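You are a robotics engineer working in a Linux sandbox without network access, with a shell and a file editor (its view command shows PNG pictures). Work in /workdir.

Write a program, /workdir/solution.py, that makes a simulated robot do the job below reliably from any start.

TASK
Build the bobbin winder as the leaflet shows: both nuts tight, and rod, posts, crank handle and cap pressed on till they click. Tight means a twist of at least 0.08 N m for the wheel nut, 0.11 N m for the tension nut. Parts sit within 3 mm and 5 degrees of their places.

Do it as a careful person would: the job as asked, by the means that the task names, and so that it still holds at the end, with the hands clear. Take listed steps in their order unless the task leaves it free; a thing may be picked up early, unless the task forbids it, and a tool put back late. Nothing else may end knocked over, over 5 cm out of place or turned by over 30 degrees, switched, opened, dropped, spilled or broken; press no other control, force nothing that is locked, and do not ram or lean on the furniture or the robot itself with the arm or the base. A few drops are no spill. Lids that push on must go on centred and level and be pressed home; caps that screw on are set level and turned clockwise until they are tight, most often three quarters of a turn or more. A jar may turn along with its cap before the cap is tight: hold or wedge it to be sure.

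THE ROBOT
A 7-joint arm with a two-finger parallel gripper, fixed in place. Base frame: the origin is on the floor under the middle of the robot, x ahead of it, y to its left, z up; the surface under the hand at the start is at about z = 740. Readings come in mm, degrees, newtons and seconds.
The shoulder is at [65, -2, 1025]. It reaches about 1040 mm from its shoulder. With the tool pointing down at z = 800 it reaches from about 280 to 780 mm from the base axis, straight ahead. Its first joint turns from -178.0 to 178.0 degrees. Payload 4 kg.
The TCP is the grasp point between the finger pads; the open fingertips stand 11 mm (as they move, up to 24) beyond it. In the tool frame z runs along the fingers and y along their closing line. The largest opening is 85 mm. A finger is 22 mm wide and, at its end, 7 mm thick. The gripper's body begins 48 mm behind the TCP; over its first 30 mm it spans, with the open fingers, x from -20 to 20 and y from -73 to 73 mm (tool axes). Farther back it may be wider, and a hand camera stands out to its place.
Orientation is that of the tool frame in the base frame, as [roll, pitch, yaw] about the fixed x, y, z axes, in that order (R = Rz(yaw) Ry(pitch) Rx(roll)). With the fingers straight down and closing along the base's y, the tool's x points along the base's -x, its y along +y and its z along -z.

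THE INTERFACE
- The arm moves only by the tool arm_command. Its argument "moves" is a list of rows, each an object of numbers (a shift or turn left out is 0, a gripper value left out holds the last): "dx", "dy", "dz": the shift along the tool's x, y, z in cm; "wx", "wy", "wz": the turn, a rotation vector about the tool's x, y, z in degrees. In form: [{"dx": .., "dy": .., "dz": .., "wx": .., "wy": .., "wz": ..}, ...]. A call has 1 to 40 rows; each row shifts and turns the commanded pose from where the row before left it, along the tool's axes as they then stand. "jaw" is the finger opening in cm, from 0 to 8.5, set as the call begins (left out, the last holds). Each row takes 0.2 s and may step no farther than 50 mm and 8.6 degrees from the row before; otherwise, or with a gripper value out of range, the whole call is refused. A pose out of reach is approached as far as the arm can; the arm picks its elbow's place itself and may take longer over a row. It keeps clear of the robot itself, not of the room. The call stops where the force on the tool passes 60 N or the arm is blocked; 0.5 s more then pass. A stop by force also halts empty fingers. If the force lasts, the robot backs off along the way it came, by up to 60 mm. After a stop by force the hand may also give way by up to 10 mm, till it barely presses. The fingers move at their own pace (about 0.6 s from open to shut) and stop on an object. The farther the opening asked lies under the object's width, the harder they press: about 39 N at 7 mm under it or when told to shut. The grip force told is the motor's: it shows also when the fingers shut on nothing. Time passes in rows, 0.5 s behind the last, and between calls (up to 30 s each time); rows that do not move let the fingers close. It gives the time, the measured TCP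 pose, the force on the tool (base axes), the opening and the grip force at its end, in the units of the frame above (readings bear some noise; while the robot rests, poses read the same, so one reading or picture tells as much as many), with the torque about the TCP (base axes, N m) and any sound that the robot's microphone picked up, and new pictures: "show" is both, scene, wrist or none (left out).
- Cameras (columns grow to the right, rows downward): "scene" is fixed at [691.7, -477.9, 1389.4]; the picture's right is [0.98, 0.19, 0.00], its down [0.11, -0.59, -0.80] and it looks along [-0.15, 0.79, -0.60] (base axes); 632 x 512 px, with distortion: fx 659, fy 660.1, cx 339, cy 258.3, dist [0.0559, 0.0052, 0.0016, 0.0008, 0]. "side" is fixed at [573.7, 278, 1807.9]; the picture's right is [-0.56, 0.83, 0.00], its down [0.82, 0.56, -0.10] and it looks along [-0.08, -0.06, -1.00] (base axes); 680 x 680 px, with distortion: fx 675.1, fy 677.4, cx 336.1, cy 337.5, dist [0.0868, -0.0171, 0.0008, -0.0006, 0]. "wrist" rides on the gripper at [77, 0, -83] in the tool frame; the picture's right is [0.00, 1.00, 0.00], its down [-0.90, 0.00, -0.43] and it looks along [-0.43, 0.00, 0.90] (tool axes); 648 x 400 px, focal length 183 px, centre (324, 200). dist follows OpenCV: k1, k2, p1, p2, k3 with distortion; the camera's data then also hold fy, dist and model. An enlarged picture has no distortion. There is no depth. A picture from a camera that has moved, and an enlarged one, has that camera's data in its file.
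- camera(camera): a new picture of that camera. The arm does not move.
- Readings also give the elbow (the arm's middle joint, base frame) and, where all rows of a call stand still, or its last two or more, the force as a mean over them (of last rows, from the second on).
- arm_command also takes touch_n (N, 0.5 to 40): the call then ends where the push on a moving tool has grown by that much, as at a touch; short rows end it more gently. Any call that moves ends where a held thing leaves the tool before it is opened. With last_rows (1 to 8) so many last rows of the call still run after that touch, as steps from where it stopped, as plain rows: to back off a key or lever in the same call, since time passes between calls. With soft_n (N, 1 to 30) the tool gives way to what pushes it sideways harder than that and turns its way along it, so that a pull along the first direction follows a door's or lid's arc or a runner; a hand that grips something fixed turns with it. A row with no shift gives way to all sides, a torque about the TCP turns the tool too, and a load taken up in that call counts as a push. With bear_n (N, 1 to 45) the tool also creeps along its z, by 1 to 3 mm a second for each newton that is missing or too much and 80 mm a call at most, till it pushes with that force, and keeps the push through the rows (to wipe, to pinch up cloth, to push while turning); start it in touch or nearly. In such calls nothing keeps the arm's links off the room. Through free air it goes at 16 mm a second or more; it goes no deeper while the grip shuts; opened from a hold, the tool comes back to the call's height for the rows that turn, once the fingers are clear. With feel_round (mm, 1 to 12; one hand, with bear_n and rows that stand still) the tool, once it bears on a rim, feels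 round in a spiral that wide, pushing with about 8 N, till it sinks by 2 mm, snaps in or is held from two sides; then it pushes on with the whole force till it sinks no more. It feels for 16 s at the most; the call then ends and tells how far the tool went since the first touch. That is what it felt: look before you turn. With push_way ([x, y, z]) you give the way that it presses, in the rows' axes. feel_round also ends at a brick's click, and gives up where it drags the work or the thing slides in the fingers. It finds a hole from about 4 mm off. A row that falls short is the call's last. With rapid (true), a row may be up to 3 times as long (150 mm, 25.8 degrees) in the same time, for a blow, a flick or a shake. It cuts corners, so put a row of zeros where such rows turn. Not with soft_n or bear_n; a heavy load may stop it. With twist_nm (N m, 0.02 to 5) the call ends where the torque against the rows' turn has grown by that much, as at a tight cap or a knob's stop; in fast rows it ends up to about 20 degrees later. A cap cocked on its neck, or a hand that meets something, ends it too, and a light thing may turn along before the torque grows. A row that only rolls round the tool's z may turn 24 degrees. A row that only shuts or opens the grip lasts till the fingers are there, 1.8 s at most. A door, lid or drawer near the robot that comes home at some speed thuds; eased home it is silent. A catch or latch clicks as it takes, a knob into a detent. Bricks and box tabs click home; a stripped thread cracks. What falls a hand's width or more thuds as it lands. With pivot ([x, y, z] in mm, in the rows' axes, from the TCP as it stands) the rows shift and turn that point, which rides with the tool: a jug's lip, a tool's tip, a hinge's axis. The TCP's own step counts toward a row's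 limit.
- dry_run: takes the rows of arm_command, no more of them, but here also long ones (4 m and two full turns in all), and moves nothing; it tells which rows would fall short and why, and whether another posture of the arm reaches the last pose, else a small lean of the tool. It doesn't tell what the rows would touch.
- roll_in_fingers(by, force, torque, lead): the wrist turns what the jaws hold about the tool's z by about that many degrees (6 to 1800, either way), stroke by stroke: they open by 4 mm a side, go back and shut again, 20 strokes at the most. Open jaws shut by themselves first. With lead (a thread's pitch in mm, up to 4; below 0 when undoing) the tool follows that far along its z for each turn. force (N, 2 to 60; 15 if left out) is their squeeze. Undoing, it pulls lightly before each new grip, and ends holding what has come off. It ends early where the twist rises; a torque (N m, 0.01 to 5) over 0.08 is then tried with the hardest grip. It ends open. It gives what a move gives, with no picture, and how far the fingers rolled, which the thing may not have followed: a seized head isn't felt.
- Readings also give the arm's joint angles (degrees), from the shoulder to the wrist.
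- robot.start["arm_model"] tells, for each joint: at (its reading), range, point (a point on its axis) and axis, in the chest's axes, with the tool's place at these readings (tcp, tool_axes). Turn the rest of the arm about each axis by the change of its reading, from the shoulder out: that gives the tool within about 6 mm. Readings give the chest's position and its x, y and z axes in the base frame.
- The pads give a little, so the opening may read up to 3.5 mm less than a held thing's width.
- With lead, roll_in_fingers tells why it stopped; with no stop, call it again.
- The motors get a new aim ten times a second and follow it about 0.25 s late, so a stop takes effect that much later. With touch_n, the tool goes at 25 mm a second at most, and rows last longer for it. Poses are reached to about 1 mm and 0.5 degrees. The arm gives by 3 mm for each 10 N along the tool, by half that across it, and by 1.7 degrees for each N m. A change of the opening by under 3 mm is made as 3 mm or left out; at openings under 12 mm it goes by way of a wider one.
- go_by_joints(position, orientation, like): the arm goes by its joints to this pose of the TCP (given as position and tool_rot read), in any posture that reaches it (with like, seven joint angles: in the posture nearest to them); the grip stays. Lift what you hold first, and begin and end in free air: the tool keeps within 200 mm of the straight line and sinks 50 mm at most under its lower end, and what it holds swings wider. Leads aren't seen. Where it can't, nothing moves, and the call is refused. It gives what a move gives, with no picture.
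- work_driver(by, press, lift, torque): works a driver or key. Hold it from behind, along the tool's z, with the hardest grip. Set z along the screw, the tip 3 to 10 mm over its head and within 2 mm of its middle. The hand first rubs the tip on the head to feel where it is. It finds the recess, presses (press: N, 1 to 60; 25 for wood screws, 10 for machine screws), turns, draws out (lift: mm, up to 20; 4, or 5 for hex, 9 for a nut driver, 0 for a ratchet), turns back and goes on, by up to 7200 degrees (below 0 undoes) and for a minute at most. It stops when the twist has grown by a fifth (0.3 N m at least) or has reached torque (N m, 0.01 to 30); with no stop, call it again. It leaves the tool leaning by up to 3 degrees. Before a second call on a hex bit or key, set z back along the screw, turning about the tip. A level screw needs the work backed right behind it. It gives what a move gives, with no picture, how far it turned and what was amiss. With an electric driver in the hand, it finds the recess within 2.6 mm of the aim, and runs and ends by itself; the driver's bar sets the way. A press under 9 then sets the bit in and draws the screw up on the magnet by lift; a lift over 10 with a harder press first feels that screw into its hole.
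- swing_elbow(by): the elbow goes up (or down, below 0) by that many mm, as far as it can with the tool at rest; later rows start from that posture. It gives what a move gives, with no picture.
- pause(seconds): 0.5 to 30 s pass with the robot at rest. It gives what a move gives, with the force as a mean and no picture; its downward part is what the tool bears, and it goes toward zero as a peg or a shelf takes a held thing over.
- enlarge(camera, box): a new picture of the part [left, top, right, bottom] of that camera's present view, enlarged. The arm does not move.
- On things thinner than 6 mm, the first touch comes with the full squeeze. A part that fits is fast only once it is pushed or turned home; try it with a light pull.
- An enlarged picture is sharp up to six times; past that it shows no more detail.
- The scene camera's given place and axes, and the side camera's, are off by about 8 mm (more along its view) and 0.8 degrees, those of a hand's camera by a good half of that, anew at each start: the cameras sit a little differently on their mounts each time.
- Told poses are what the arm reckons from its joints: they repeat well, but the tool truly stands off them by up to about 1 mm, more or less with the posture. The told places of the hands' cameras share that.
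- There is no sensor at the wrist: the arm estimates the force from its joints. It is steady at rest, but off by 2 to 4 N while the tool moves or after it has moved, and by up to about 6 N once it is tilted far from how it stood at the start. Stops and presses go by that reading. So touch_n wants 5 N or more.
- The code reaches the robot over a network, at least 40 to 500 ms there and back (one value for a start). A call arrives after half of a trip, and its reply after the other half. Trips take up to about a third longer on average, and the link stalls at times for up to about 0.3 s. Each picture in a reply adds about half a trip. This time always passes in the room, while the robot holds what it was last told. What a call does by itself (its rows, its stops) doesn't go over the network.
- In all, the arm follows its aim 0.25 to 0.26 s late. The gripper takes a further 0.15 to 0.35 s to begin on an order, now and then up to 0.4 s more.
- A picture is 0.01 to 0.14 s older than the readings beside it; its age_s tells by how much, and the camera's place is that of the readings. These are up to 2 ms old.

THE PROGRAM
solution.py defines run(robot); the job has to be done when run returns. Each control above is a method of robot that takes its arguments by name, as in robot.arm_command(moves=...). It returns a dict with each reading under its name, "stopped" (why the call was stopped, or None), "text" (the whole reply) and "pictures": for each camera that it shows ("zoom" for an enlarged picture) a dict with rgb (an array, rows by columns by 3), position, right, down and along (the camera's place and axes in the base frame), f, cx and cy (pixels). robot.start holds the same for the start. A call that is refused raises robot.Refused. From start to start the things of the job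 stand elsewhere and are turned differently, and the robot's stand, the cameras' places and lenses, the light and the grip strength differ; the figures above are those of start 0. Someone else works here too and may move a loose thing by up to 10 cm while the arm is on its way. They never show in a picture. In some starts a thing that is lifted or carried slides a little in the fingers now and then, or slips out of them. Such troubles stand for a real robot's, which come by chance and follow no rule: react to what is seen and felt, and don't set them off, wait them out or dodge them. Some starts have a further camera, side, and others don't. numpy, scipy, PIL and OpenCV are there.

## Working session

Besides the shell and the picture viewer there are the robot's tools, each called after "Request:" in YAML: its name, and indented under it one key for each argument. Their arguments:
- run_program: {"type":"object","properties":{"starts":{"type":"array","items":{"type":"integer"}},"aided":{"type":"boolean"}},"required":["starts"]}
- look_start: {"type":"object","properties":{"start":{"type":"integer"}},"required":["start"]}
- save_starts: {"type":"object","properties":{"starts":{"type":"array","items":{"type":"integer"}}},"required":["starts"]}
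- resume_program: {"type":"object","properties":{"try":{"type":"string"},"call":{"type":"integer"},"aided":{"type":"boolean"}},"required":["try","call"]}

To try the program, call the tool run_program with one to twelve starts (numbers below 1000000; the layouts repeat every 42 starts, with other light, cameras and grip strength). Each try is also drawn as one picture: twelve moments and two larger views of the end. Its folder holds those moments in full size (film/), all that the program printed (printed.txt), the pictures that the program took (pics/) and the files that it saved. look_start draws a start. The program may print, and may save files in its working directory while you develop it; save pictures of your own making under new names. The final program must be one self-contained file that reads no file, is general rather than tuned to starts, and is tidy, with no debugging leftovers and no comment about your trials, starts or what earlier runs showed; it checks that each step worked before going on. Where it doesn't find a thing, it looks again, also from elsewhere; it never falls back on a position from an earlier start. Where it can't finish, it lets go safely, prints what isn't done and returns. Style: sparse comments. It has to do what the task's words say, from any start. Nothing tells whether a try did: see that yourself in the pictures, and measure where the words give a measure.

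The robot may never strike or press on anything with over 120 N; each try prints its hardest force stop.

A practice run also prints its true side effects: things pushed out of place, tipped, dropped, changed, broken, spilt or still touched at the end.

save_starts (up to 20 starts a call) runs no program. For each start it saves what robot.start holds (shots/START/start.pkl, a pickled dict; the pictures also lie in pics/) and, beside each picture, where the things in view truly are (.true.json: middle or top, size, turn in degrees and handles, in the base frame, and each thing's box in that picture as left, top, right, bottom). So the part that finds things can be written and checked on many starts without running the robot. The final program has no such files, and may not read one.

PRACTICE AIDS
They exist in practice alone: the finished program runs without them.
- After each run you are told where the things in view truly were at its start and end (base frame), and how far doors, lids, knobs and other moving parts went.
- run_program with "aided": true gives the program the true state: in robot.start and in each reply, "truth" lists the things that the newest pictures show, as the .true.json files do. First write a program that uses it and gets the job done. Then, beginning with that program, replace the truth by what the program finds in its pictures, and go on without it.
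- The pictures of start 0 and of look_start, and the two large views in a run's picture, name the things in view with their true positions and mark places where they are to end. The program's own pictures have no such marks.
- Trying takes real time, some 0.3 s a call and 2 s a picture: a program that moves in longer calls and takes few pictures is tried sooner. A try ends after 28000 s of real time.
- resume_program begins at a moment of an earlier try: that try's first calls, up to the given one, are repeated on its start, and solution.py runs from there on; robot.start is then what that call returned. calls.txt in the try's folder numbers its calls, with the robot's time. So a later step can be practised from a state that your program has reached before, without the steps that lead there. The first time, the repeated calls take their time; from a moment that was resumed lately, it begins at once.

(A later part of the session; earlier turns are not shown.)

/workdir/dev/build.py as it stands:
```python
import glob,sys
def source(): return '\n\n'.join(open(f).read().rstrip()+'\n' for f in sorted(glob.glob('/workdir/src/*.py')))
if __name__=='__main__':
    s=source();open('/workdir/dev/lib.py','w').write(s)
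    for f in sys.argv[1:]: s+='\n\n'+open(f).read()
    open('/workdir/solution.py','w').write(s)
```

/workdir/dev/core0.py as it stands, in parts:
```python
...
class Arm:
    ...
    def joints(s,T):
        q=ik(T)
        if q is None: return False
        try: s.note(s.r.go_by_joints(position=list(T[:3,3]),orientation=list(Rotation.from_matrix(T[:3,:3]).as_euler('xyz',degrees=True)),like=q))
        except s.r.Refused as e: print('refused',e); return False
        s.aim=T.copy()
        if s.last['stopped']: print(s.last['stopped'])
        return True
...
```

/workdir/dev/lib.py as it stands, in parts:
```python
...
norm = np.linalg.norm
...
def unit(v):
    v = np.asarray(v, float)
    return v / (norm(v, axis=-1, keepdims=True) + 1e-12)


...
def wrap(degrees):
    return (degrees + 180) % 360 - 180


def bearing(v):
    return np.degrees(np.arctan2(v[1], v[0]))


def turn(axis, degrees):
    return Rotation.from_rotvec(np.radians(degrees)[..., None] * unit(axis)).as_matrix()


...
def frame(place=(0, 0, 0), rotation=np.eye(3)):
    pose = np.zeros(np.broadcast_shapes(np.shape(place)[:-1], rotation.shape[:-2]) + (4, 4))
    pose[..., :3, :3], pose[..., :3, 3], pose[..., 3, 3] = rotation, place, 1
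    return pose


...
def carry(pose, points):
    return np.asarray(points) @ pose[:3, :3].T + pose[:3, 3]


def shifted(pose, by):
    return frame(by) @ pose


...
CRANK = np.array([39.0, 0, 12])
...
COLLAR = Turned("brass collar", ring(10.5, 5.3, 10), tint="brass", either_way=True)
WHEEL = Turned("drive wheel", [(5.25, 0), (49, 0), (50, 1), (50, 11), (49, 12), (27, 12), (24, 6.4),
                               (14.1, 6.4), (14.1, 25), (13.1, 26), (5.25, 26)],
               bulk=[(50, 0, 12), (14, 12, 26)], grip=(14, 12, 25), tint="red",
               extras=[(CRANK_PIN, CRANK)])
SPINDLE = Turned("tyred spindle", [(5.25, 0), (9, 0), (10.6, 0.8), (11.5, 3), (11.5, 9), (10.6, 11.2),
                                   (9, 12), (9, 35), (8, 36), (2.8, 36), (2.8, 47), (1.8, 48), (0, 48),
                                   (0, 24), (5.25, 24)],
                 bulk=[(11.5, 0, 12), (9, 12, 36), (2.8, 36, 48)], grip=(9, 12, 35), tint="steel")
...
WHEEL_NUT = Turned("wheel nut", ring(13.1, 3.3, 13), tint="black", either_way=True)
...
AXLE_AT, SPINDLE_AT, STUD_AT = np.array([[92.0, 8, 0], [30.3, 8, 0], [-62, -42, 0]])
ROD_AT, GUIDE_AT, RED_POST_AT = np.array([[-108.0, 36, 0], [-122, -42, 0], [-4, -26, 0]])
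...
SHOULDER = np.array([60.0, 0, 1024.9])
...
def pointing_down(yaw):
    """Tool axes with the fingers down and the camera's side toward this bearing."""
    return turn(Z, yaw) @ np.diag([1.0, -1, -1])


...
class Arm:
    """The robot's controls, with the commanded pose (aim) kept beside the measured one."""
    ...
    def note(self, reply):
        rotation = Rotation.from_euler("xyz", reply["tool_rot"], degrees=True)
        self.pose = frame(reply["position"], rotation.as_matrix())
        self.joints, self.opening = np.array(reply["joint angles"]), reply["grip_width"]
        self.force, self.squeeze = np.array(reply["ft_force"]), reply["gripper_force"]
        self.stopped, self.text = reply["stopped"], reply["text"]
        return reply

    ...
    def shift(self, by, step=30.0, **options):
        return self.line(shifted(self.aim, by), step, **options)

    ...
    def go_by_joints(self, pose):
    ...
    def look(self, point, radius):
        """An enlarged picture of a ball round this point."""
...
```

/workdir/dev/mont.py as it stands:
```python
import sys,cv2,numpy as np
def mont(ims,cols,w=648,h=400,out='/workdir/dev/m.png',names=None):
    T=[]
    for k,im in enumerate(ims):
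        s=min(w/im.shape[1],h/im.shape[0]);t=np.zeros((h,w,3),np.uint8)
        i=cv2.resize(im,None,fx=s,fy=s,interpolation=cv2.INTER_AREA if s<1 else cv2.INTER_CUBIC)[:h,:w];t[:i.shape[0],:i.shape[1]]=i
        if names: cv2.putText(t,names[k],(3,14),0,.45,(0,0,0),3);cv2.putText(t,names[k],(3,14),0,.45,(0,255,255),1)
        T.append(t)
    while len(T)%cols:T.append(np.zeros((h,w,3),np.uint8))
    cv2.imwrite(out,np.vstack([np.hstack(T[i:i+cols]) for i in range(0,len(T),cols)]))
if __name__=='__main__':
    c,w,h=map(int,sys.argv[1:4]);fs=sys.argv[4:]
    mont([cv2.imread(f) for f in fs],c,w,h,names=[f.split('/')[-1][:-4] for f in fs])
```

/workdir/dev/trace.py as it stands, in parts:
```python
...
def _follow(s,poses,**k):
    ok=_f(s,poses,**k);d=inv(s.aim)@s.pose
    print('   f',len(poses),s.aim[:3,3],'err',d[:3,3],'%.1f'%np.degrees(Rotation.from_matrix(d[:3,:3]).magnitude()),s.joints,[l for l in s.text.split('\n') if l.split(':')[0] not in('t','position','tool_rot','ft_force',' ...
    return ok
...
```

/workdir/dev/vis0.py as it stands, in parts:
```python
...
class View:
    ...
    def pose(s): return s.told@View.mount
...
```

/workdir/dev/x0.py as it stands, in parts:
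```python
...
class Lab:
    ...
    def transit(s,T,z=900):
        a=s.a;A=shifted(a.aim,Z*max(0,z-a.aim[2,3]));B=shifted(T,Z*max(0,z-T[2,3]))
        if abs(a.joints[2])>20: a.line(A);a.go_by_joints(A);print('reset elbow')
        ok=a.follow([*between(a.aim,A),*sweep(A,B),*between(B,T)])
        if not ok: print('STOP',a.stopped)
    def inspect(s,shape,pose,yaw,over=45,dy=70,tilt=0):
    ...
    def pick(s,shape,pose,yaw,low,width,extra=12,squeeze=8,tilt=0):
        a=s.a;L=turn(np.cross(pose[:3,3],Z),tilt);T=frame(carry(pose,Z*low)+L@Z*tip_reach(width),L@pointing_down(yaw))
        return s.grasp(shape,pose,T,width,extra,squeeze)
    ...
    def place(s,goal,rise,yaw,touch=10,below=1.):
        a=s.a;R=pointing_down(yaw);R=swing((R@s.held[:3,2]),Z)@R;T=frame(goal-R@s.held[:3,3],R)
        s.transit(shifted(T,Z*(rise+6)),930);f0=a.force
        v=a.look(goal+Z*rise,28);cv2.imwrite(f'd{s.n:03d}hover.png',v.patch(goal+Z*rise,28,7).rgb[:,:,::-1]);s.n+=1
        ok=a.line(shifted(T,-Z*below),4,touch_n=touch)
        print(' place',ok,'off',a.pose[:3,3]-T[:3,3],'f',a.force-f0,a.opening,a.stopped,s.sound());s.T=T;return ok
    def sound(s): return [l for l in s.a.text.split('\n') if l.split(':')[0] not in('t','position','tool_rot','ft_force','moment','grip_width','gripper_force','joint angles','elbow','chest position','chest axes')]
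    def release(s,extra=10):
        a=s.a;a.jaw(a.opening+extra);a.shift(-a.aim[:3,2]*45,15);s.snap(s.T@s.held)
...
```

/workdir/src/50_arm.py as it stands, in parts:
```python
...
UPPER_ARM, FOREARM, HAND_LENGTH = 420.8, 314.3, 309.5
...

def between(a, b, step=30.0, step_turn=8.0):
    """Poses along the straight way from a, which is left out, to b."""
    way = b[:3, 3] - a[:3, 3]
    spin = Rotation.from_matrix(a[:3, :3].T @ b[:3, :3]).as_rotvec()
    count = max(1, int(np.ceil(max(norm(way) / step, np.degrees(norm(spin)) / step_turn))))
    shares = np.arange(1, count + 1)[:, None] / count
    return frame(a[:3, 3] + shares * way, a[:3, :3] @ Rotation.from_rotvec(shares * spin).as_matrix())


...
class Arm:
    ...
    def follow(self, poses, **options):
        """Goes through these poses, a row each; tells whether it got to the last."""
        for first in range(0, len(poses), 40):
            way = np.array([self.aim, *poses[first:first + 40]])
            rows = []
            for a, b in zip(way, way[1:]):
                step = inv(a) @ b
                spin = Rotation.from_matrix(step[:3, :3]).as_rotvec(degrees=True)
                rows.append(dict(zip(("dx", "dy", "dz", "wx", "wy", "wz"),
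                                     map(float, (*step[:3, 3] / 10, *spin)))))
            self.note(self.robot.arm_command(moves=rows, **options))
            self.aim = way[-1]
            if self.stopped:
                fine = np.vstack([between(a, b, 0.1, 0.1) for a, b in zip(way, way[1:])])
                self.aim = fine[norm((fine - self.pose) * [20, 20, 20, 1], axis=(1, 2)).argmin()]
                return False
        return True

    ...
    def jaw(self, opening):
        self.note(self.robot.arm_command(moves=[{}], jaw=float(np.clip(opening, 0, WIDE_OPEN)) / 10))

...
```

Request:
run_program:
  starts: [0]
  aided: true

```text
start 0: the program ran to its end; ended at 44 s after 28 calls; force stops 0; side effects: none; picture: runs/010_start0/film.png
truly, at the start (base frame, mm): winder base middle [506.0, 265.0, 775.0], turned -44.0 degrees; brass collar middle [433.0, 618.0, 745.0], turned -44.0 degrees; brass collar middle [261.0, 555.0, 745.0], turned -46.0 degrees; drive wheel middle [676.0, 40.0, 753.0], turned 147.0 degrees; tyred spindle middle [672.0, 332.0, 764.0], turned -86.0 degrees; tension disc middle [250.0, 371.0, 766.0], turned -45.0 degrees; tension disc middle [291.0, 330.0, 766.0], turned -45.0 degrees; tension spring middle [480.0, 605.0, 748.0], turned 87.0 degrees; spool seat middle [815.0, 108.0, 744.0], turned 121.0 degrees; large spool middle [465.0, 104.0, 769.0], turned 38.0 degrees; metal bobbin middle [552.0, 455.0, 745.0], turned -151.0 degrees; metal bobbin middle [401.0, 223.0, 745.0], turned 117.0 degrees; metal bobbin middle [501.0, 513.0, 745.0], turned -55.0 degrees; wheel nut middle [221.0, 514.0, 746.0], turned 57.0 degrees; crank handle middle [843.0, 28.0, 748.0], turned 40.0 degrees; tension nut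 middle [167.0, 379.0, 746.0], turned -67.0 degrees
truly, at the end (base frame, mm): winder base middle [506.0, 265.0, 775.0], turned -44.0 degrees; brass collar middle [433.0, 618.0, 745.0], turned -44.0 degrees; brass collar middle [577.0, 206.0, 767.0], turned -46.0 degrees; drive wheel middle [676.0, 40.0, 753.0], turned 147.0 degrees; tyred spindle middle [672.0, 332.0, 764.0], turned -86.0 degrees; tension disc middle [250.0, 371.0, 766.0], turned -45.0 degrees; tension disc middle [291.0, 330.0, 766.0], turned -45.0 degrees; tension spring middle [480.0, 605.0, 748.0], turned 87.0 degrees; spool seat middle [815.0, 108.0, 744.0], turned 121.0 degrees; large spool middle [465.0, 104.0, 769.0], turned 38.0 degrees; metal bobbin middle [552.0, 455.0, 745.0], turned -151.0 degrees; metal bobbin middle [401.0, 223.0, 745.0], turned 117.0 degrees; metal bobbin middle [501.0, 513.0, 745.0], turned -55.0 degrees; wheel nut middle [221.0, 514.0, 746.0], turned 57.0 degrees; crank handle middle [843.0, 28.0, 748.0], turned 40.0 degrees; tension nut middle [167.0, 379.0, 746.0], turned -67.0 degrees
   f 31 [261.  555.  795.4] err [ 0.42 -0.75 -0.7 ] 0.2 [ 89.1  56.5  39.6  73.7 -37.   62.5 -70.3] []
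   f 9 [261.  555.  795.4] err [ 0.14 -0.28 -0.4 ] 0.2 [ 81.6  53.1  23.   73.4 -21.7  57.6 -10.2] []
brass collar at [259.82 555.08 739.83] agree 0.64
   f 1 [259.82 555.08 790.98] err [ 0.07 -0.1  -0.32] 0.1 [ 81.6  53.5  22.9  73.6 -21.8  57.  -10.3] []
   f 5 [259.82 555.08 765.98] err [-0.07  0.04 -0.22] 0.1 [ 81.8  55.7  23.1  74.3 -23.5  54.5  -9.2] []
 grasp True 20.8 38.0 [ 0.9  2.2 -0.2] [-0.07  0.04 -0.12]
   f 4 [259.82 555.08 815.98] err [-0.92 -0.38 -0.12] 0.1 [ 82.2  51.5  23.9  72.8 -21.5  60.  -10.6] []
 lifted 20.8 37.8 [ 0.4  0.7 -0.6] None
 in hand [-0.05 -0.05 -0.02 -0.79] [-0.1  -0.05 26.25] agree 0.58
   f 4 [259.82 555.08 930.  ] err [-0.42  0.11 -0.4 ] 0.0 [ 82.6  44.6  26.5  64.3 -18.8  75.1 -13.1] []
reset elbow
   f 16 [576.4  206.63 843.03] err [-0.02  0.02 -0.27] 0.1 [20.7 43.8 -1.5 80.3  0.9 55.1 22.9] []
   f 14 [576.4  206.63 787.53] err [-0.58  0.02 -0.58] 0.1 [21.3 48.3 -0.3 82.8 -0.1 47.9 23.6] []
 place True off [-0.4  -0.43 -0.43] f [0.  0.3 2.3] 20.8 None ["joints allow a turn about the tool's z of: [240.0, -190.0]"]
   f 3 [575.9  206.13 832.52] err [-0.24 -0.19  0.42] 0.2 [21.2 44.5 -0.5 81.2  0.  53.3 23.5] []
   f 18 [433.  618.  795.4] err [  -9.53    6.54 -103.4 ] 0.5 [ 58.1  75.1  -3.4   1.2   3.2 103.5   6.4] ['out of reach, approached as far as the arm can: row 14 (row 14: joint 4 at its end (1 is at the shoulder); short by 11.0 mm and 1.0 degrees)']
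   f 9 [433.  618.  795.4] err [  -9.26   -6.72 -103.2 ] 0.5 [ 58.1  73.9  -2.    3.9   1.8 101.9  76.5] []
brass collar at [431.84 618.66 741.34] agree 0.59
   f 1 [431.84 618.66 792.5 ] err [  -8.99   -6.65 -103.1 ] 0.5 [ 58.2  73.2  -2.1   6.    1.9 100.4  76.2] []
   f 5 [431.84 618.66 767.5 ] err [  -9.13   -6.65 -104.2 ] 0.5 [58.  71.  -2.3 15.7  2.1 93.  76. ] []
 grasp True 12.8 0.1 [-0.6  0.6 -0.6] [  -9.42   -6.65 -103.4 ]
   f 4 [431.84 618.66 817.5 ] err [ -9.13  -8.77 -96.5 ] 0.8 [ 58.4  73.2   1.8   2.5  -1.7 103.6  76.3] ['out of reach, approached as far as the arm can: row 4 (row 4: joint 4 at its end (1 is at the shoulder); short by 7.0 mm and 0.0 degrees)']
 lifted 12.8 0.0 [ 0.8  0.5 -1.8] None
 in hand [ 0.02 -0.09  0.   -0.01] [  9.03  -0.11 129.62] agree -0.04
```

View /workdir/dev/m.png

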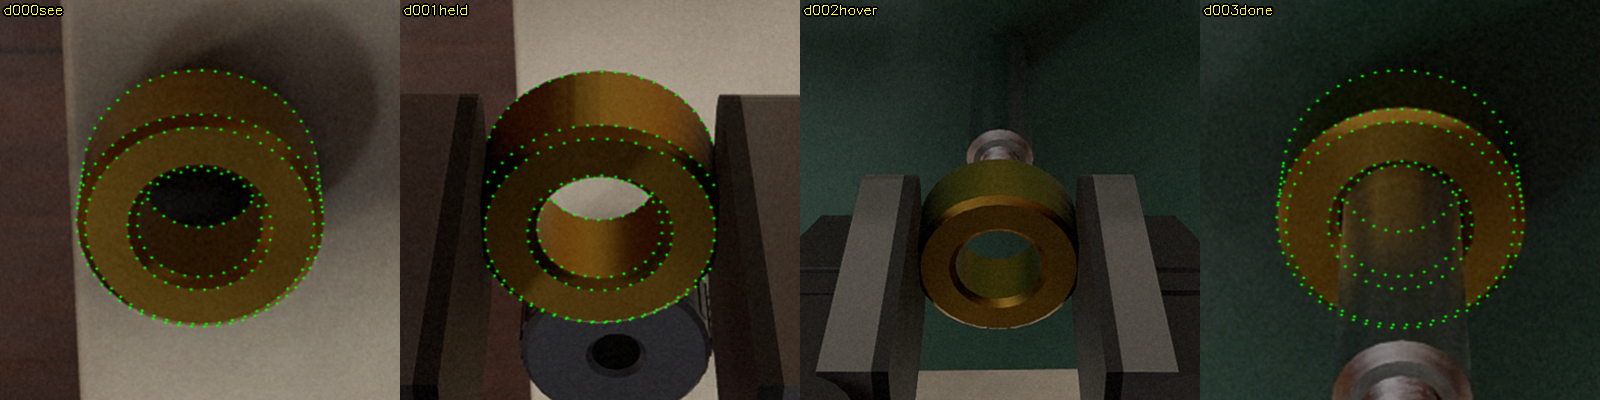

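```bash
cd /workdir/dev && python3 -c "
from lib import *
import json
np.set_printoptions(precision=0,suppress=True,linewidth=200)
for i in range(20):
    th=json.load(open(f'../shots/{i}/pics/000_side.true.json'))['things']
    b=th[0];B=frame(b['centre'],turn(Z,b['yaw']))
    P=carry(B,[AXLE_AT,AXLE_AT+CRANK,SPINDLE_AT,STUD_AT,ROD_AT,GUIDE_AT])-SHOULDER
    far=[(t['name'].split()[-1],int(norm((t['centre']-SHOULDER)[:2])),t['tilt']) for t in th[1:] if not 290<norm((t['centre']-SHOULDER)[:2])<700]
    print(i,norm(P[:,:2],axis=1),int(wrap(b['yaw']-bearing(P[0]))),far)
"
```

```text
0 [558. 575. 535. 464. 537. 459.] -65 [('collar', 721, 0), ('spring', 736, 0), ('seat', 762, 0), ('handle', 783, 90)]
1 [481. 501. 454. 379. 450. 371.] -60 [('collar', 250, 0), ('spring', 265, 0), ('bobbin', 280, 0), ('handle', 798, 90)]
2 [531. 510. 568. 667. 647. 709.] 124 [('wheel', 880, 0), ('spool', 823, 0), ('bobbin', 754, 0), ('bobbin', 733, 0), ('handle', 738, 90)]
3 [472. 463. 493. 580. 541. 612.] 106 [('collar', 288, 0), ('bobbin', 251, 0)]
4 [594. 611. 571. 500. 571. 493.] -65 [('collar', 734, 0), ('spool', 858, 0)]
5 [446. 444. 456. 532. 482. 557.] 95 [('spool', 757, 0)]
6 [470. 491. 441. 364. 433. 354.] -59 [('disc', 289, 0), ('spring', 217, 0)]
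7 [511. 527. 490. 423. 498. 421.] -67 [('seat', 751, 0)]
8 [542. 566. 507. 420. 478. 399.] -53 [('wheel', 805, 0), ('nut', 724, 0)]
9 [322. 295. 368. 422. 499. 477.] -135 [('bobbin', 263, 0), ('nut', 213, 0)]
10 [533. 553. 507. 432. 502. 423.] -62 [('spring', 279, 0), ('spool', 725, 0), ('bobbin', 289, 0)]
11 [541. 572. 495. 473. 383. 442.] 39 [('spring', 284, 0), ('seat', 712, 0), ('spool', 730, 0)]
12 [470. 496. 432. 342. 399. 321.] -49 [('spindle', 245, 0), ('disc', 244, 0), ('disc', 230, 0), ('bobbin', 238, 0), ('handle', 735, 90)]
13 [570. 607. 511. 450. 373. 399.] 18 [('handle', 722, 90)]
14 [518. 545. 478. 384. 434. 356.] -46 [('disc', 280, 0), ('spool', 731, 0), ('bobbin', 270, 0), ('bobbin', 233, 0)]
15 [523. 529. 519. 576. 510. 589.] 83 []
16 [492. 474. 525. 621. 597. 661.] 119 [('seat', 743, 0)]
17 [512. 538. 475. 384. 439. 361.] -49 [('wheel', 725, 0), ('disc', 281, 0), ('disc', 279, 0), ('spool', 859, 0), ('nut', 283, 0)]
18 [400. 439. 339. 259. 199. 204.] 5 [('disc', 261, 0), ('bobbin', 194, 0), ('bobbin', 237, 0)]
19 [523. 536. 507. 447. 526. 449.] -71 [('nut', 720, 0)]
```

```bash
cd /workdir && python3 - <<'EOF'
import re
p='src/50_arm.py';s=open(p).read()
s=s.replace('''            self.aim = way[-1]
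            if self.stopped:''','''            self.aim = way[-1]
            if "out of reach" in self.text:
                self.aim = self.pose
                return False
            if self.stopped:''')
s=s.replace('''def between(''','''def within_reach(pose):
    """The pose, moved level toward or away from the robot till the elbow can bend to it."""
    wrist = pose[:3, 3] - HAND_LENGTH * pose[:3, 2] - SHOULDER
    level = wrist * [1, 1, 0]
    return shifted(pose, unit(level) * np.sqrt(np.clip(norm(wrist), 265, 727) ** 2 - wrist[2] ** 2) - level)


def between(''')
open(p,'w').write(s)
p='dev/x0.py';s=open(p).read()
s=s.replace("A=shifted(a.aim,Z*max(0,z-a.aim[2,3]));B=shifted(T,Z*max(0,z-T[2,3]))","A=within_reach(shifted(a.aim,Z*max(0,z-a.aim[2,3])));B=within_reach(shifted(T,Z*max(0,z-T[2,3])))").replace(">20: a.line",">35: a.line").replace("'chest axes')]","'chest axes') and 'allow' not in l]")
open(p,'w').write(s)
EOF
cat > dev/x1.py <<'EOF'
def run(robot):
    s=Lab(robot);a=s.a
    a.jaw(70)
    p=s.inspect(COLLAR,frame((433,618,740.4)),145,dy=-70,tilt=15)
    s.pick(COLLAR,p,60,4,21,tilt=15)
    s.place(carry(s.base,SPINDLE_AT),29.6,45);s.release()
    a.jaw(70)
    p=s.inspect(WHEEL,frame((675.9,40.9,740.4),turn(Z,147.4)),147.4-90,dy=-70)
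    y=bearing(p[:3,0])-90
    s.pick(WHEEL,p,y,13.5,28)
    s.place(carry(s.base,AXLE_AT+10*Z),38.5,bearing(s.base[:3,0])-90+10);s.release()
    a.jaw(70)
    p=s.inspect(SPINDLE,frame((672,332,740.4)),-45,dy=-60)
    s.pick(SPINDLE,p,-45,16,18)
    s.place(carry(s.base,SPINDLE_AT+10*Z),19.6,-44);s.release()
EOF
python3 dev/build.py dev/x0.py dev/x1.py
```

```text
(no output)
```

Request:
resume_program:
  try: "009_start0"
  call: 18
  aided: true

```text
start 0: the program crashed; ended at 30 s after 0 calls; force stops 0; side effects: none; picture: runs/011_start0/film.png
truly, at the start (base frame, mm): winder base middle [506.0, 265.0, 775.0], turned -44.0 degrees; brass collar middle [433.0, 618.0, 745.0], turned -44.0 degrees; brass collar middle [261.0, 555.0, 745.0], turned -46.0 degrees; drive wheel middle [676.0, 40.0, 753.0], turned 147.0 degrees; tyred spindle middle [672.0, 332.0, 764.0], turned -86.0 degrees; tension disc middle [250.0, 371.0, 766.0], turned -45.0 degrees; tension disc middle [291.0, 330.0, 766.0], turned -45.0 degrees; tension spring middle [480.0, 605.0, 748.0], turned 87.0 degrees; spool seat middle [815.0, 108.0, 744.0], turned 121.0 degrees; large spool middle [465.0, 104.0, 769.0], turned 38.0 degrees; metal bobbin middle [552.0, 455.0, 745.0], turned -151.0 degrees; metal bobbin middle [401.0, 223.0, 745.0], turned 117.0 degrees; metal bobbin middle [501.0, 513.0, 745.0], turned -55.0 degrees; wheel nut middle [221.0, 514.0, 746.0], turned 57.0 degrees; crank handle middle [843.0, 28.0, 748.0], turned 40.0 degrees; tension nut middle [167.0, 379.0, 746.0], turned -67.0 degrees
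truly, at the end (base frame, mm): winder base middle [506.0, 265.0, 775.0], turned -44.0 degrees; brass collar middle [433.0, 618.0, 745.0], turned -44.0 degrees; brass collar middle [577.0, 206.0, 767.0], turned -46.0 degrees; drive wheel middle [676.0, 40.0, 753.0], turned 147.0 degrees; tyred spindle middle [672.0, 332.0, 764.0], turned -86.0 degrees; tension disc middle [250.0, 371.0, 766.0], turned -45.0 degrees; tension disc middle [291.0, 330.0, 766.0], turned -45.0 degrees; tension spring middle [480.0, 605.0, 748.0], turned 87.0 degrees; spool seat middle [815.0, 108.0, 744.0], turned 121.0 degrees; large spool middle [465.0, 104.0, 769.0], turned 38.0 degrees; metal bobbin middle [552.0, 455.0, 745.0], turned -151.0 degrees; metal bobbin middle [401.0, 223.0, 745.0], turned 117.0 degrees; metal bobbin middle [501.0, 513.0, 745.0], turned -55.0 degrees; wheel nut middle [221.0, 514.0, 746.0], turned 57.0 degrees; crank handle middle [843.0, 28.0, 748.0], turned 40.0 degrees; tension nut middle [167.0, 379.0, 746.0], turned -67.0 degrees
Traceback (most recent call last):
  File "solution.py", line 723, in run
    s=Lab(robot);a=s.a
  File "solution.py", line 672, in __init__
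    s.a=a=Arm(robot);a.mount,s.base=pickle.load(open('/workdir/dev/cal0.pkl','rb'));s.n=0;s.r=robot
          ~~~^^^^^^^
  File "solution.py", line 587, in __init__
    picture = robot.start["pictures"]["wrist"]
              ~~~~~~~~~~~~~~~~~~~~~~~^^^^^^^^^
KeyError: 'wrist'
```

```bash
cd /workdir && python3 - <<'EOF'
p='dev/x0.py';s=open(p).read()
s=s.replace("        s.a=a=Arm(robot)","        if 'arm_model' not in robot.start or robot.start.get('t',1)>0: robot.start=robot.arm_command(moves=[{}],show='wrist')\n        s.a=a=Arm(robot)")
open(p,'w').write(s)
EOF
python3 dev/build.py dev/x0.py dev/x1.py
```

```text
(no output)
```

Request:
resume_program:
  try: "009_start0"
  call: 18
  aided: true

```text
start 0: the program ran to its end; ended at 104 s after 51 calls; force stops 0; side effects: none; picture: runs/012_start0/film.png
truly, at the start (base frame, mm): winder base middle [506.0, 265.0, 775.0], turned -44.0 degrees; brass collar middle [433.0, 618.0, 745.0], turned -44.0 degrees; brass collar middle [261.0, 555.0, 745.0], turned -46.0 degrees; drive wheel middle [676.0, 40.0, 753.0], turned 147.0 degrees; tyred spindle middle [672.0, 332.0, 764.0], turned -86.0 degrees; tension disc middle [250.0, 371.0, 766.0], turned -45.0 degrees; tension disc middle [291.0, 330.0, 766.0], turned -45.0 degrees; tension spring middle [480.0, 605.0, 748.0], turned 87.0 degrees; spool seat middle [815.0, 108.0, 744.0], turned 121.0 degrees; large spool middle [465.0, 104.0, 769.0], turned 38.0 degrees; metal bobbin middle [552.0, 455.0, 745.0], turned -151.0 degrees; metal bobbin middle [401.0, 223.0, 745.0], turned 117.0 degrees; metal bobbin middle [501.0, 513.0, 745.0], turned -55.0 degrees; wheel nut middle [221.0, 514.0, 746.0], turned 57.0 degrees; crank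 handle middle [843.0, 28.0, 748.0], turned 40.0 degrees; tension nut middle [167.0, 379.0, 746.0], turned -67.0 degrees
truly, at the end (base frame, mm): winder base middle [506.0, 265.0, 775.0], turned -44.0 degrees; brass collar middle [532.0, 249.0, 767.0], turned -68.0 degrees; drive wheel middle [577.0, 206.0, 785.0], turned -34.0 degrees; tyred spindle middle [533.0, 249.0, 796.0], turned -85.0 degrees; tension disc middle [264.0, 386.0, 766.0], turned -52.0 degrees; tension disc middle [300.0, 340.0, 766.0], turned -52.0 degrees; tension spring middle [480.0, 605.0, 748.0], turned 87.0 degrees; spool seat middle [815.0, 108.0, 744.0], turned 121.0 degrees; large spool middle [465.0, 104.0, 769.0], turned 38.0 degrees; metal bobbin middle [552.0, 455.0, 745.0], turned -151.0 degrees; metal bobbin middle [401.0, 223.0, 745.0], turned 117.0 degrees; metal bobbin middle [515.0, 524.0, 745.0], turned -55.0 degrees; wheel nut middle [221.0, 514.0, 746.0], turned 57.0 degrees; crank handle middle [843.0, 28.0, 748.0], turned 40.0 degrees; tension nut middle [167.0, 379.0, 746.0], turned -67.0 degrees; spool rod middle [413.0, 575.0, 792.0], turned -68.0 degrees
brass collar at [432.03 618.65 740.58] agree 0.63
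 grasp True 19.6 30.4 [ 0.1  0.9 -0.5] [ 0.49 -0.87 -2.26]
 lifted 19.6 30.1 [ 0.5  1.  -0.6] None
 in hand [-0.3  -0.14 -0.01  0.17] [-1.95 -0.26 30.26] agree 0.56
 place True off [-0.32 -0.22  0.29] f [ 0.9  1.2 -0.7] 19.6 None []
drive wheel at [676.06  40.81 740.48] agree 0.55
 grasp True 28.0 38.6 [1.5 0.1 0.5] [ 0.18 -1.01 -0.54]
 lifted 28.0 38.4 [ 1.1  1.5 -2.3] None
 in hand [ 0.15 -0.08 -0.11 -0.25] [-0.15 -0.06 37.62] agree 0.49
 place True off [-0.42 -0.42  0.41] f [ 2.7 -2.1 -0.6] 28.0 None []
reset elbow
tyred spindle at [671.95 332.32 740.88] agree 0.52
 grasp True 18.0 25.4 [ 1.6  1.8 -0.1] [-0.09  0.12 -0.65]
 lifted 18.0 25.8 [ 1.9  0.6 -1.8] None
 in hand [-0.22  0.01  0.   -1.3 ] [-0.75 -0.04 40.91] agree 0.52
 place True off [-0.01 -0.22  0.  ] f [0.9 0.3 4.7] 18.0 None []
```

```bash
cd /workdir && ls runs/012_start0/film; python3 dev/mont.py 6 300 300 runs/012_start0/d0*.png; cp dev/m.png dev/m1.png; python3 dev/mont.py 3 560 450 $(ls runs/012_start0/film/* | sed -n 4,6p)
```

```text
00_30s.png
01_36s.png
02_41s.png
03_50s.png
04_55s.png
05_63s.png
06_76s.png
07_81s.png
08_88s.png
09_93s.png
10_99s.png
11_104s.png
```

View /workdir/dev/m1.png

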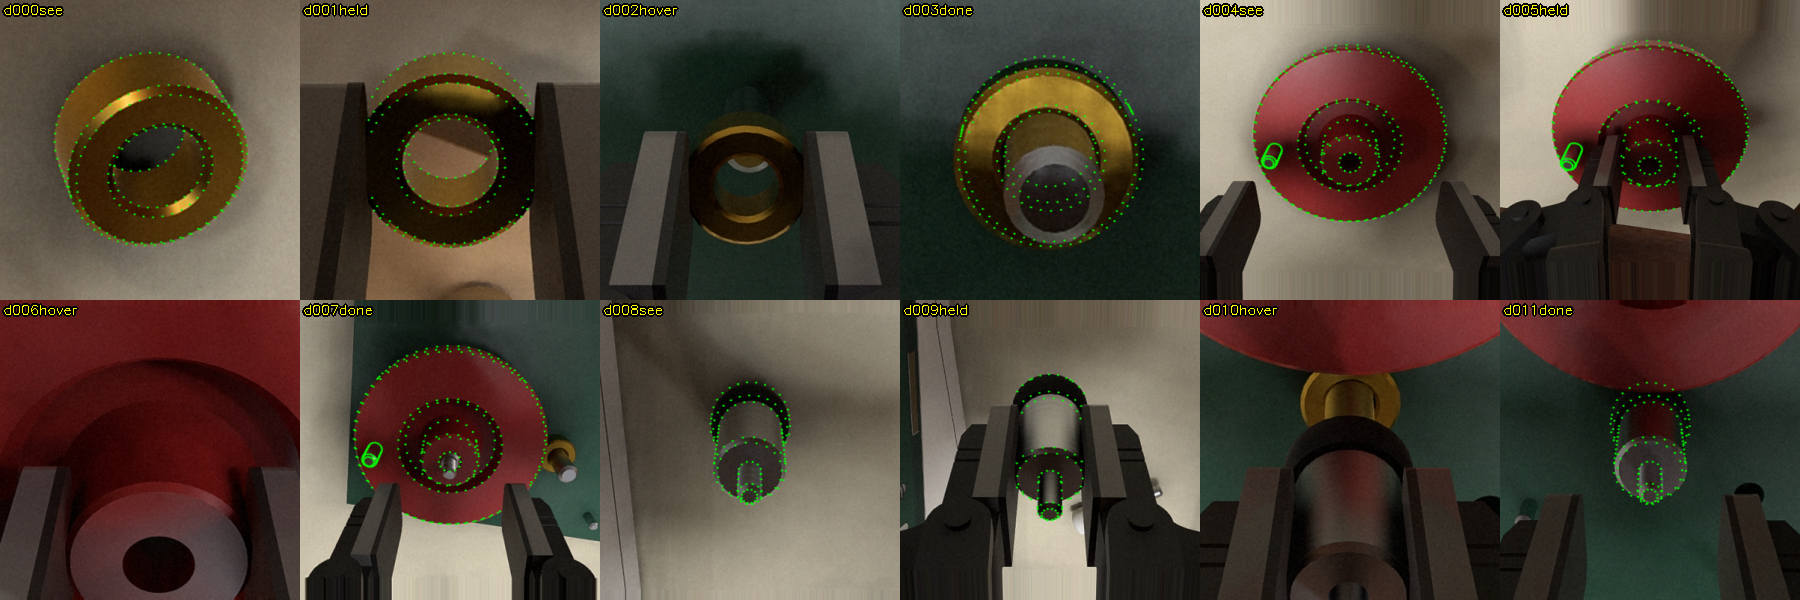

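View /workdir/runs/012_start0/film.png

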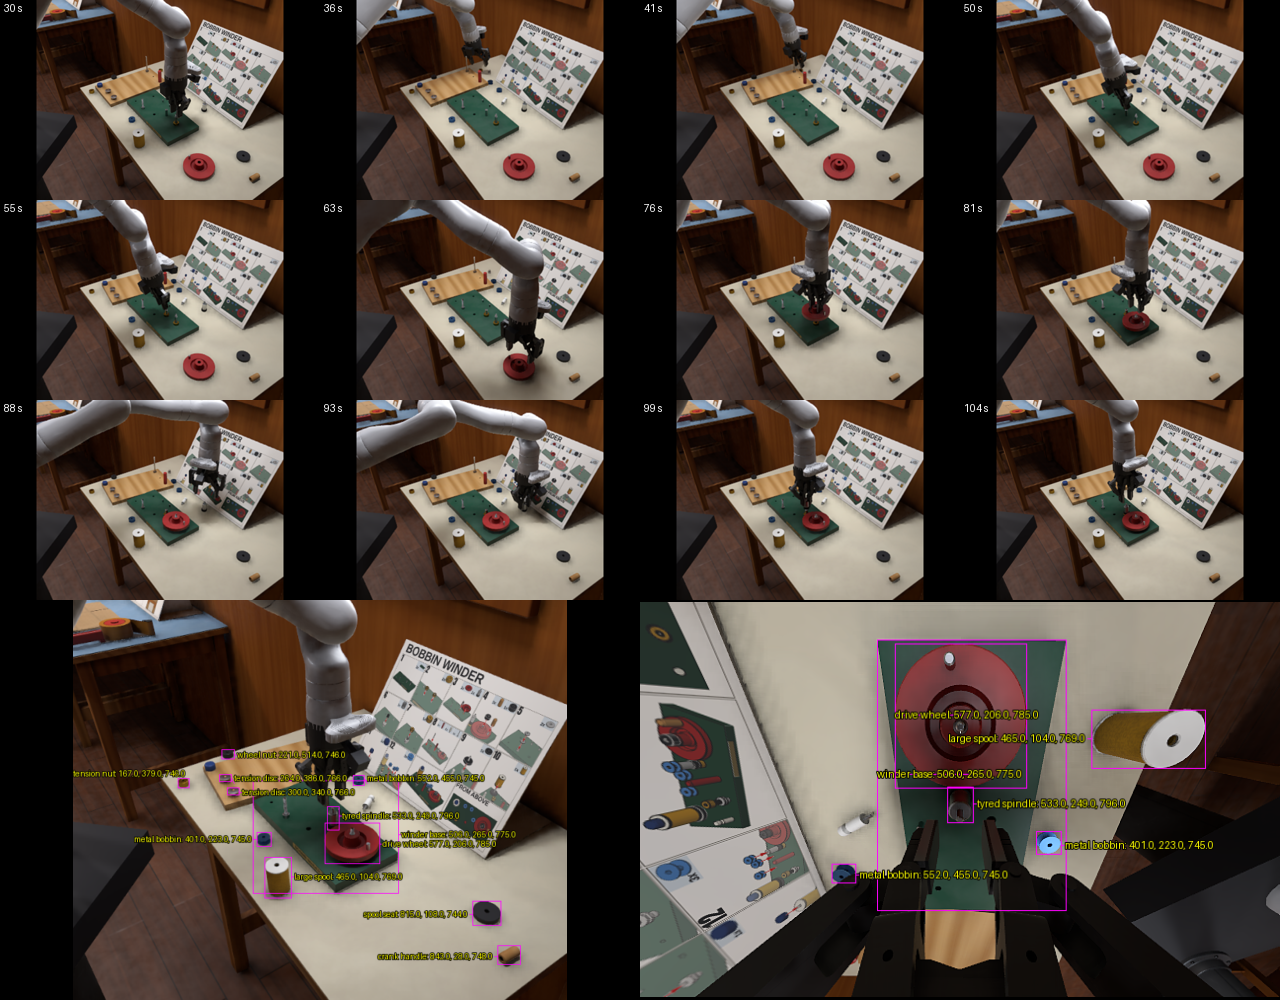

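```bash
cd /workdir && cat > dev/x1.py <<'EOF'
def run(robot):
    s=Lab(robot);a=s.a
    a.jaw(70);a.shift(Z*80);a.go_by_joints(frame(a.aim[:3,3],pointing_down(30)))
    p=s.inspect(WHEEL_NUT,frame((221,514,740.4)),130,dy=-70)
    s.pick(WHEEL_NUT,p,130,2,26)
    s.place(carry(s.base,AXLE_AT+36*Z),12.5,20,touch=6)
    cv2.imwrite('n0.png',a.look(carry(s.base,AXLE_AT+50*Z),25).rgb[:,:,::-1])
    for k in range(6):
        r=a.note(robot.roll_in_fingers(by=720,lead=1,torque=0.12));a.aim=a.pose
        print(r['t'],a.pose[:3,3]-s.T[:3,3],a.joints[6],a.force,r['moment'],a.opening,a.stopped,s.sound(),[k for k in r])
        cv2.imwrite(f'n{k+1}.png',a.look(carry(s.base,AXLE_AT+50*Z),25).rgb[:,:,::-1])
        if a.stopped: break
EOF
python3 dev/build.py dev/x0.py dev/x1.py
```

```text
(no output)
```

Request:
resume_program:
  try: "012_start0"
  call: 69
  aided: true

```text
start 0: the program ran to its end; ended at 306 s after 23 calls; force stops 0; side effects: none; picture: runs/013_start0/film.png
truly, at the start (base frame, mm): winder base middle [506.0, 265.0, 775.0], turned -44.0 degrees; brass collar middle [433.0, 618.0, 745.0], turned -44.0 degrees; brass collar middle [261.0, 555.0, 745.0], turned -46.0 degrees; drive wheel middle [676.0, 40.0, 753.0], turned 147.0 degrees; tyred spindle middle [672.0, 332.0, 764.0], turned -86.0 degrees; tension disc middle [250.0, 371.0, 766.0], turned -45.0 degrees; tension disc middle [291.0, 330.0, 766.0], turned -45.0 degrees; tension spring middle [480.0, 605.0, 748.0], turned 87.0 degrees; spool seat middle [815.0, 108.0, 744.0], turned 121.0 degrees; large spool middle [465.0, 104.0, 769.0], turned 38.0 degrees; metal bobbin middle [552.0, 455.0, 745.0], turned -151.0 degrees; metal bobbin middle [401.0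, 223.0, 745.0], turned 117.0 degrees; metal bobbin middle [501.0, 513.0, 745.0], turned -55.0 degrees; wheel nut middle [221.0, 514.0, 746.0], turned 57.0 degrees; crank handle middle [843.0, 28.0, 748.0], turned 40.0 degrees; tension nut middle [167.0, 379.0, 746.0], turned -67.0 degrees
truly, at the end (base frame, mm): winder base middle [506.0, 265.0, 775.0], turned -44.0 degrees; brass collar middle [532.0, 249.0, 767.0], turned -68.0 degrees; drive wheel middle [577.0, 206.0, 785.0], turned -34.0 degrees; tyred spindle middle [533.0, 249.0, 796.0], turned -85.0 degrees; tension disc middle [264.0, 386.0, 766.0], turned -52.0 degrees; tension disc middle [300.0, 340.0, 766.0], turned -52.0 degrees; tension spring middle [480.0, 605.0, 748.0], turned 87.0 degrees; spool seat middle [815.0, 108.0, 744.0], turned 121.0 degrees; large spool middle [465.0, 104.0, 769.0], turned 38.0 degrees; metal bobbin middle [552.0, 455.0, 745.0], turned -151.0 degrees; metal bobbin middle [401.0, 223.0, 745.0], turned 117.0 degrees; metal bobbin middle [515.0, 524.0, 745.0], turned -55.0 degrees; wheel nut middle [577.0, 206.0, 806.0], turned -41.0 degrees; crank handle middle [843.0, 28.0, 748.0], turned 40.0 degrees; tension nut middle [167.0, 379.0, 746.0], turned -67.0 degrees; spool rod middle [413.0, 575.0, 792.0], turned -68.0 degrees
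wheel nut at [220.66 513.83 740.12] agree 0.61
 grasp True 24.4 26.6 [0.6 0.1 3.2] [-0.42 -0.17 -0.78]
 lifted 24.4 26.2 [ 0.9  0.9 -0.4] None
 in hand [ 0.25 -0.06  0.01  0.23] [ 0.7  -0.07 26.68] agree 0.55
 place False off [-0.04 -0.16  7.24] f [ 0.4  0.9 -0.3] 24.0 stopped in row 5: the force on the tool changed by as much as was asked; the commanded pose now lies on the row's line, as far along as the tool got ["stopped in row 5: the force on the tool changed by as much as was asked; the commanded pose now lies on the row's line, as far along as the tool got"]
180.5 [ 0.76 -0.26  5.84] -156.2 [ 0.   1.2 -0.4] [-0.16, 0.08, 0.04] 36.0 None ['mean force: [0.17, 1.16, -0.28]', 'fingers rolled: 720.0', 'strokes: 5'] ['stopped', 'text', 't', 'position', 'tool_rot', 'ft_force', 'mean force', 'moment', 'grip_width', 'gripper_force', 'joint angles', 'elbow', 'chest position', 'chest axes', 'fingers rolled', 'strokes', 'truth', 'pictures']
239.5 [ 0.36 -0.26  4.74] -156.0 [0.6 0.8 0. ] [-0.17, 0.23, 0.16] 36.0 None ['mean force: [1.09, 0.84, 0.0]', 'fingers rolled: 720.0', 'strokes: 5'] ['stopped', 'text', 't', 'position', 'tool_rot', 'ft_force', 'mean force', 'moment', 'grip_width', 'gripper_force', 'joint angles', 'elbow', 'chest position', 'chest axes', 'fingers rolled', 'strokes', 'truth', 'pictures']
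305.8 [ 0.26 -0.56  3.64] -98.5 [ 0.2  1.2 -0.8] [-0.16, 0.04, -0.02] 36.4 the twist at the wrist rose to the torque asked for ['mean force: [0.14, 1.08, -0.84]', 'fingers rolled: 684.0', 'strokes: 6', 'stopped: the twist at the wrist rose to the torque asked for'] ['stopped', 'text', 't', 'position', 'tool_rot', 'ft_force', 'mean force', 'moment', 'grip_width', 'gripper_force', 'joint angles', 'elbow', 'chest position', 'chest axes', 'fingers rolled', 'strokes', 'truth', 'pictures']
```

```bash
cd /workdir && python3 dev/mont.py 3 560 350 runs/013_start0/d001*.png runs/013_start0/n*.png
```

```text
(no output)
```

View /workdir/dev/m.png

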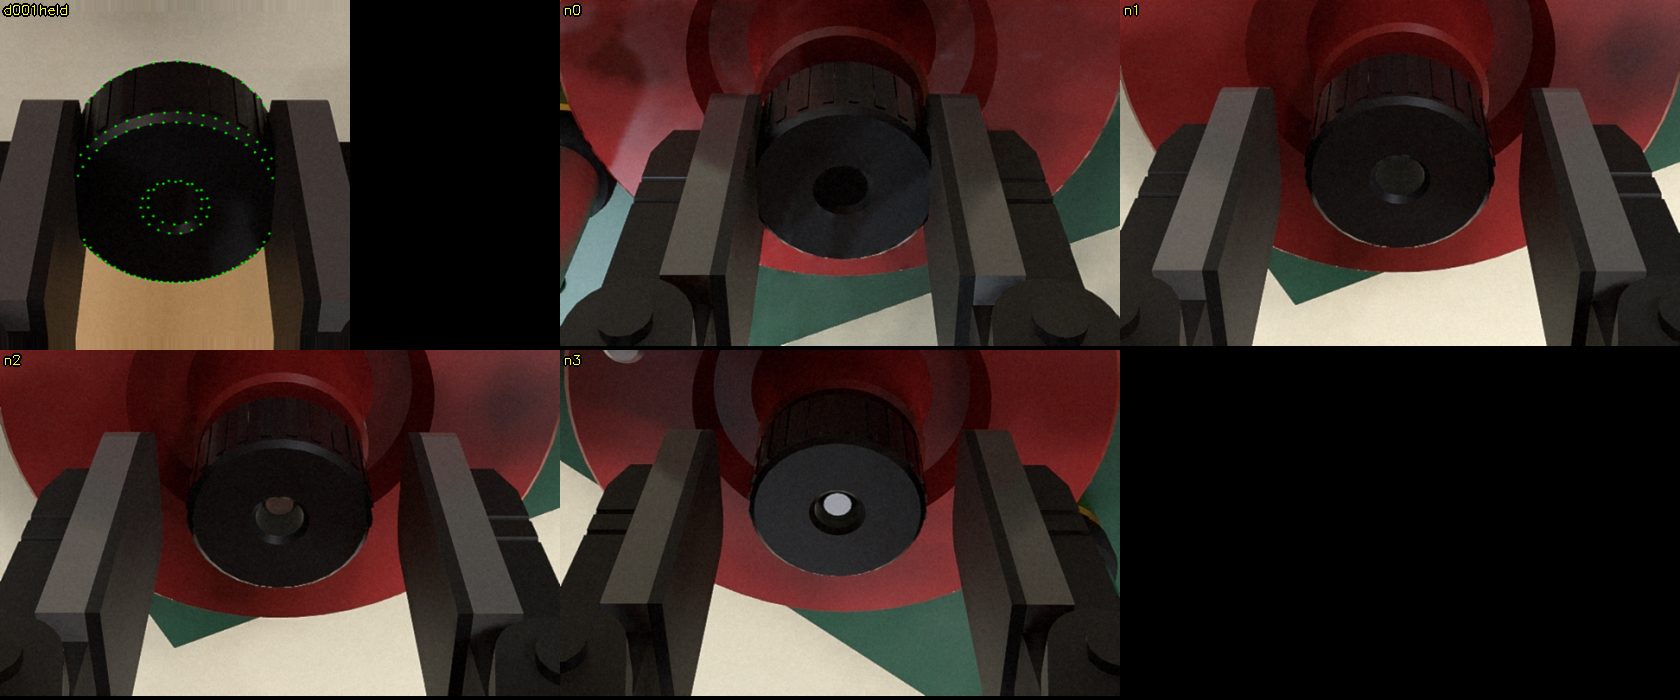

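```bash
cd /workdir && cat >> dev/x0.py <<'EOF'
    def truth(s,name):
        r=s.r.camera(camera='wrist');return [(t['centre'],t['yaw'],t['tilt'],t['size']) for t in (r['truth']['things'] if isinstance(r['truth'],dict) else r['truth']) if name in t['name']]
EOF
cat > dev/x1.py <<'EOF'
def run(robot):
    s=Lab(robot);a=s.a
    print(s.truth('wheel'))
    for tq in (0.08,0.12,0.16,0.2,0.3,0.45,0.7,1.2):
        r=a.note(robot.roll_in_fingers(by=120,lead=1,torque=tq));a.aim=a.pose
        print(tq,r['t'],a.joints[6],s.sound()[1:],[x[1] for x in s.truth('wheel')])
EOF
python3 dev/build.py dev/x0.py dev/x1.py; tail -1 runs/013_start0/calls.txt
```

```text
92 305.9 s enlarge
```

Request:
resume_program:
  try: "013_start0"
  call: 92
  aided: true

```text
start 0: the program ran to its end; ended at 412 s after 18 calls; force stops 0; side effects: none; picture: runs/014_start0/film.png
truly, at the start (base frame, mm): winder base middle [506.0, 265.0, 775.0], turned -44.0 degrees; brass collar middle [433.0, 618.0, 745.0], turned -44.0 degrees; brass collar middle [261.0, 555.0, 745.0], turned -46.0 degrees; drive wheel middle [676.0, 40.0, 753.0], turned 147.0 degrees; tyred spindle middle [672.0, 332.0, 764.0], turned -86.0 degrees; tension disc middle [250.0, 371.0, 766.0], turned -45.0 degrees; tension disc middle [291.0, 330.0, 766.0], turned -45.0 degrees; tension spring middle [480.0, 605.0, 748.0], turned 87.0 degrees; spool seat middle [815.0, 108.0, 744.0], turned 121.0 degrees; large spool middle [465.0, 104.0, 769.0], turned 38.0 degrees; metal bobbin middle [552.0, 455.0, 745.0], turned -151.0 degrees; metal bobbin middle [401.0, 223.0, 745.0], turned 117.0 degrees; metal bobbin middle [501.0, 513.0, 745.0], turned -55.0 degrees; wheel nut middle [221.0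, 514.0, 746.0], turned 57.0 degrees; crank handle middle [843.0, 28.0, 748.0], turned 40.0 degrees; tension nut middle [167.0, 379.0, 746.0], turned -67.0 degrees
truly, at the end (base frame, mm): winder base middle [506.0, 265.0, 775.0], turned -44.0 degrees; brass collar middle [532.0, 249.0, 767.0], turned -68.0 degrees; drive wheel middle [577.0, 206.0, 785.0], turned -34.0 degrees; tyred spindle middle [533.0, 249.0, 796.0], turned -85.0 degrees; tension disc middle [264.0, 386.0, 766.0], turned -52.0 degrees; tension disc middle [300.0, 340.0, 766.0], turned -52.0 degrees; tension spring middle [480.0, 605.0, 748.0], turned 87.0 degrees; spool seat middle [815.0, 108.0, 744.0], turned 121.0 degrees; large spool middle [465.0, 104.0, 769.0], turned 38.0 degrees; metal bobbin middle [552.0, 455.0, 745.0], turned -151.0 degrees; metal bobbin middle [401.0, 223.0, 745.0], turned 117.0 degrees; metal bobbin middle [515.0, 524.0, 745.0], turned -55.0 degrees; wheel nut middle [577.0, 206.0, 806.0], turned -46.0 degrees; crank handle middle [843.0, 28.0, 748.0], turned 40.0 degrees; tension nut middle [167.0, 379.0, 746.0], turned -67.0 degrees; spool rod middle [413.0, 575.0, 792.0], turned -68.0 degrees
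[([577.0, 206.0, 785.0], -34.0, 0, [100.0, 100.0, 26.0]), ([577.0, 206.0, 806.0], -41.0, 0, [26.0, 26.0, 13.0])]
0.08 318.2 -100.1 ['fingers rolled: 1.0', 'strokes: 2', 'stopped: the twist at the wrist rose to the torque asked for'] [-34.0, -44.0]
0.12 330.6 -110.9 ['fingers rolled: 2.0', 'strokes: 2', 'stopped: the twist at the wrist rose to the torque asked for'] [-34.0, -42.0]
0.16 342.3 -117.4 ['fingers rolled: 2.0', 'strokes: 2', 'stopped: the twist at the wrist rose to the torque asked for'] [-34.0, -46.0]
0.2 354.1 -118.0 ['fingers rolled: 1.0', 'strokes: 2', 'stopped: the twist at the wrist rose to the torque asked for'] [-34.0, -46.0]
0.3 365.6 -119.2 ['fingers rolled: 2.0', 'strokes: 2', 'stopped: the twist at the wrist rose to the torque asked for'] [-34.0, -46.0]
0.45 377.6 -121.7 ['fingers rolled: 1.0', 'strokes: 2', 'stopped: the twist at the wrist rose to the torque asked for'] [-34.0, -46.0]
0.7 395.1 -120.5 ['fingers rolled: 120.0', 'strokes: 2'] [-34.0, -46.0]
1.2 412.0 -120.1 ['fingers rolled: 120.0', 'strokes: 2'] [-34.0, -46.0]
```

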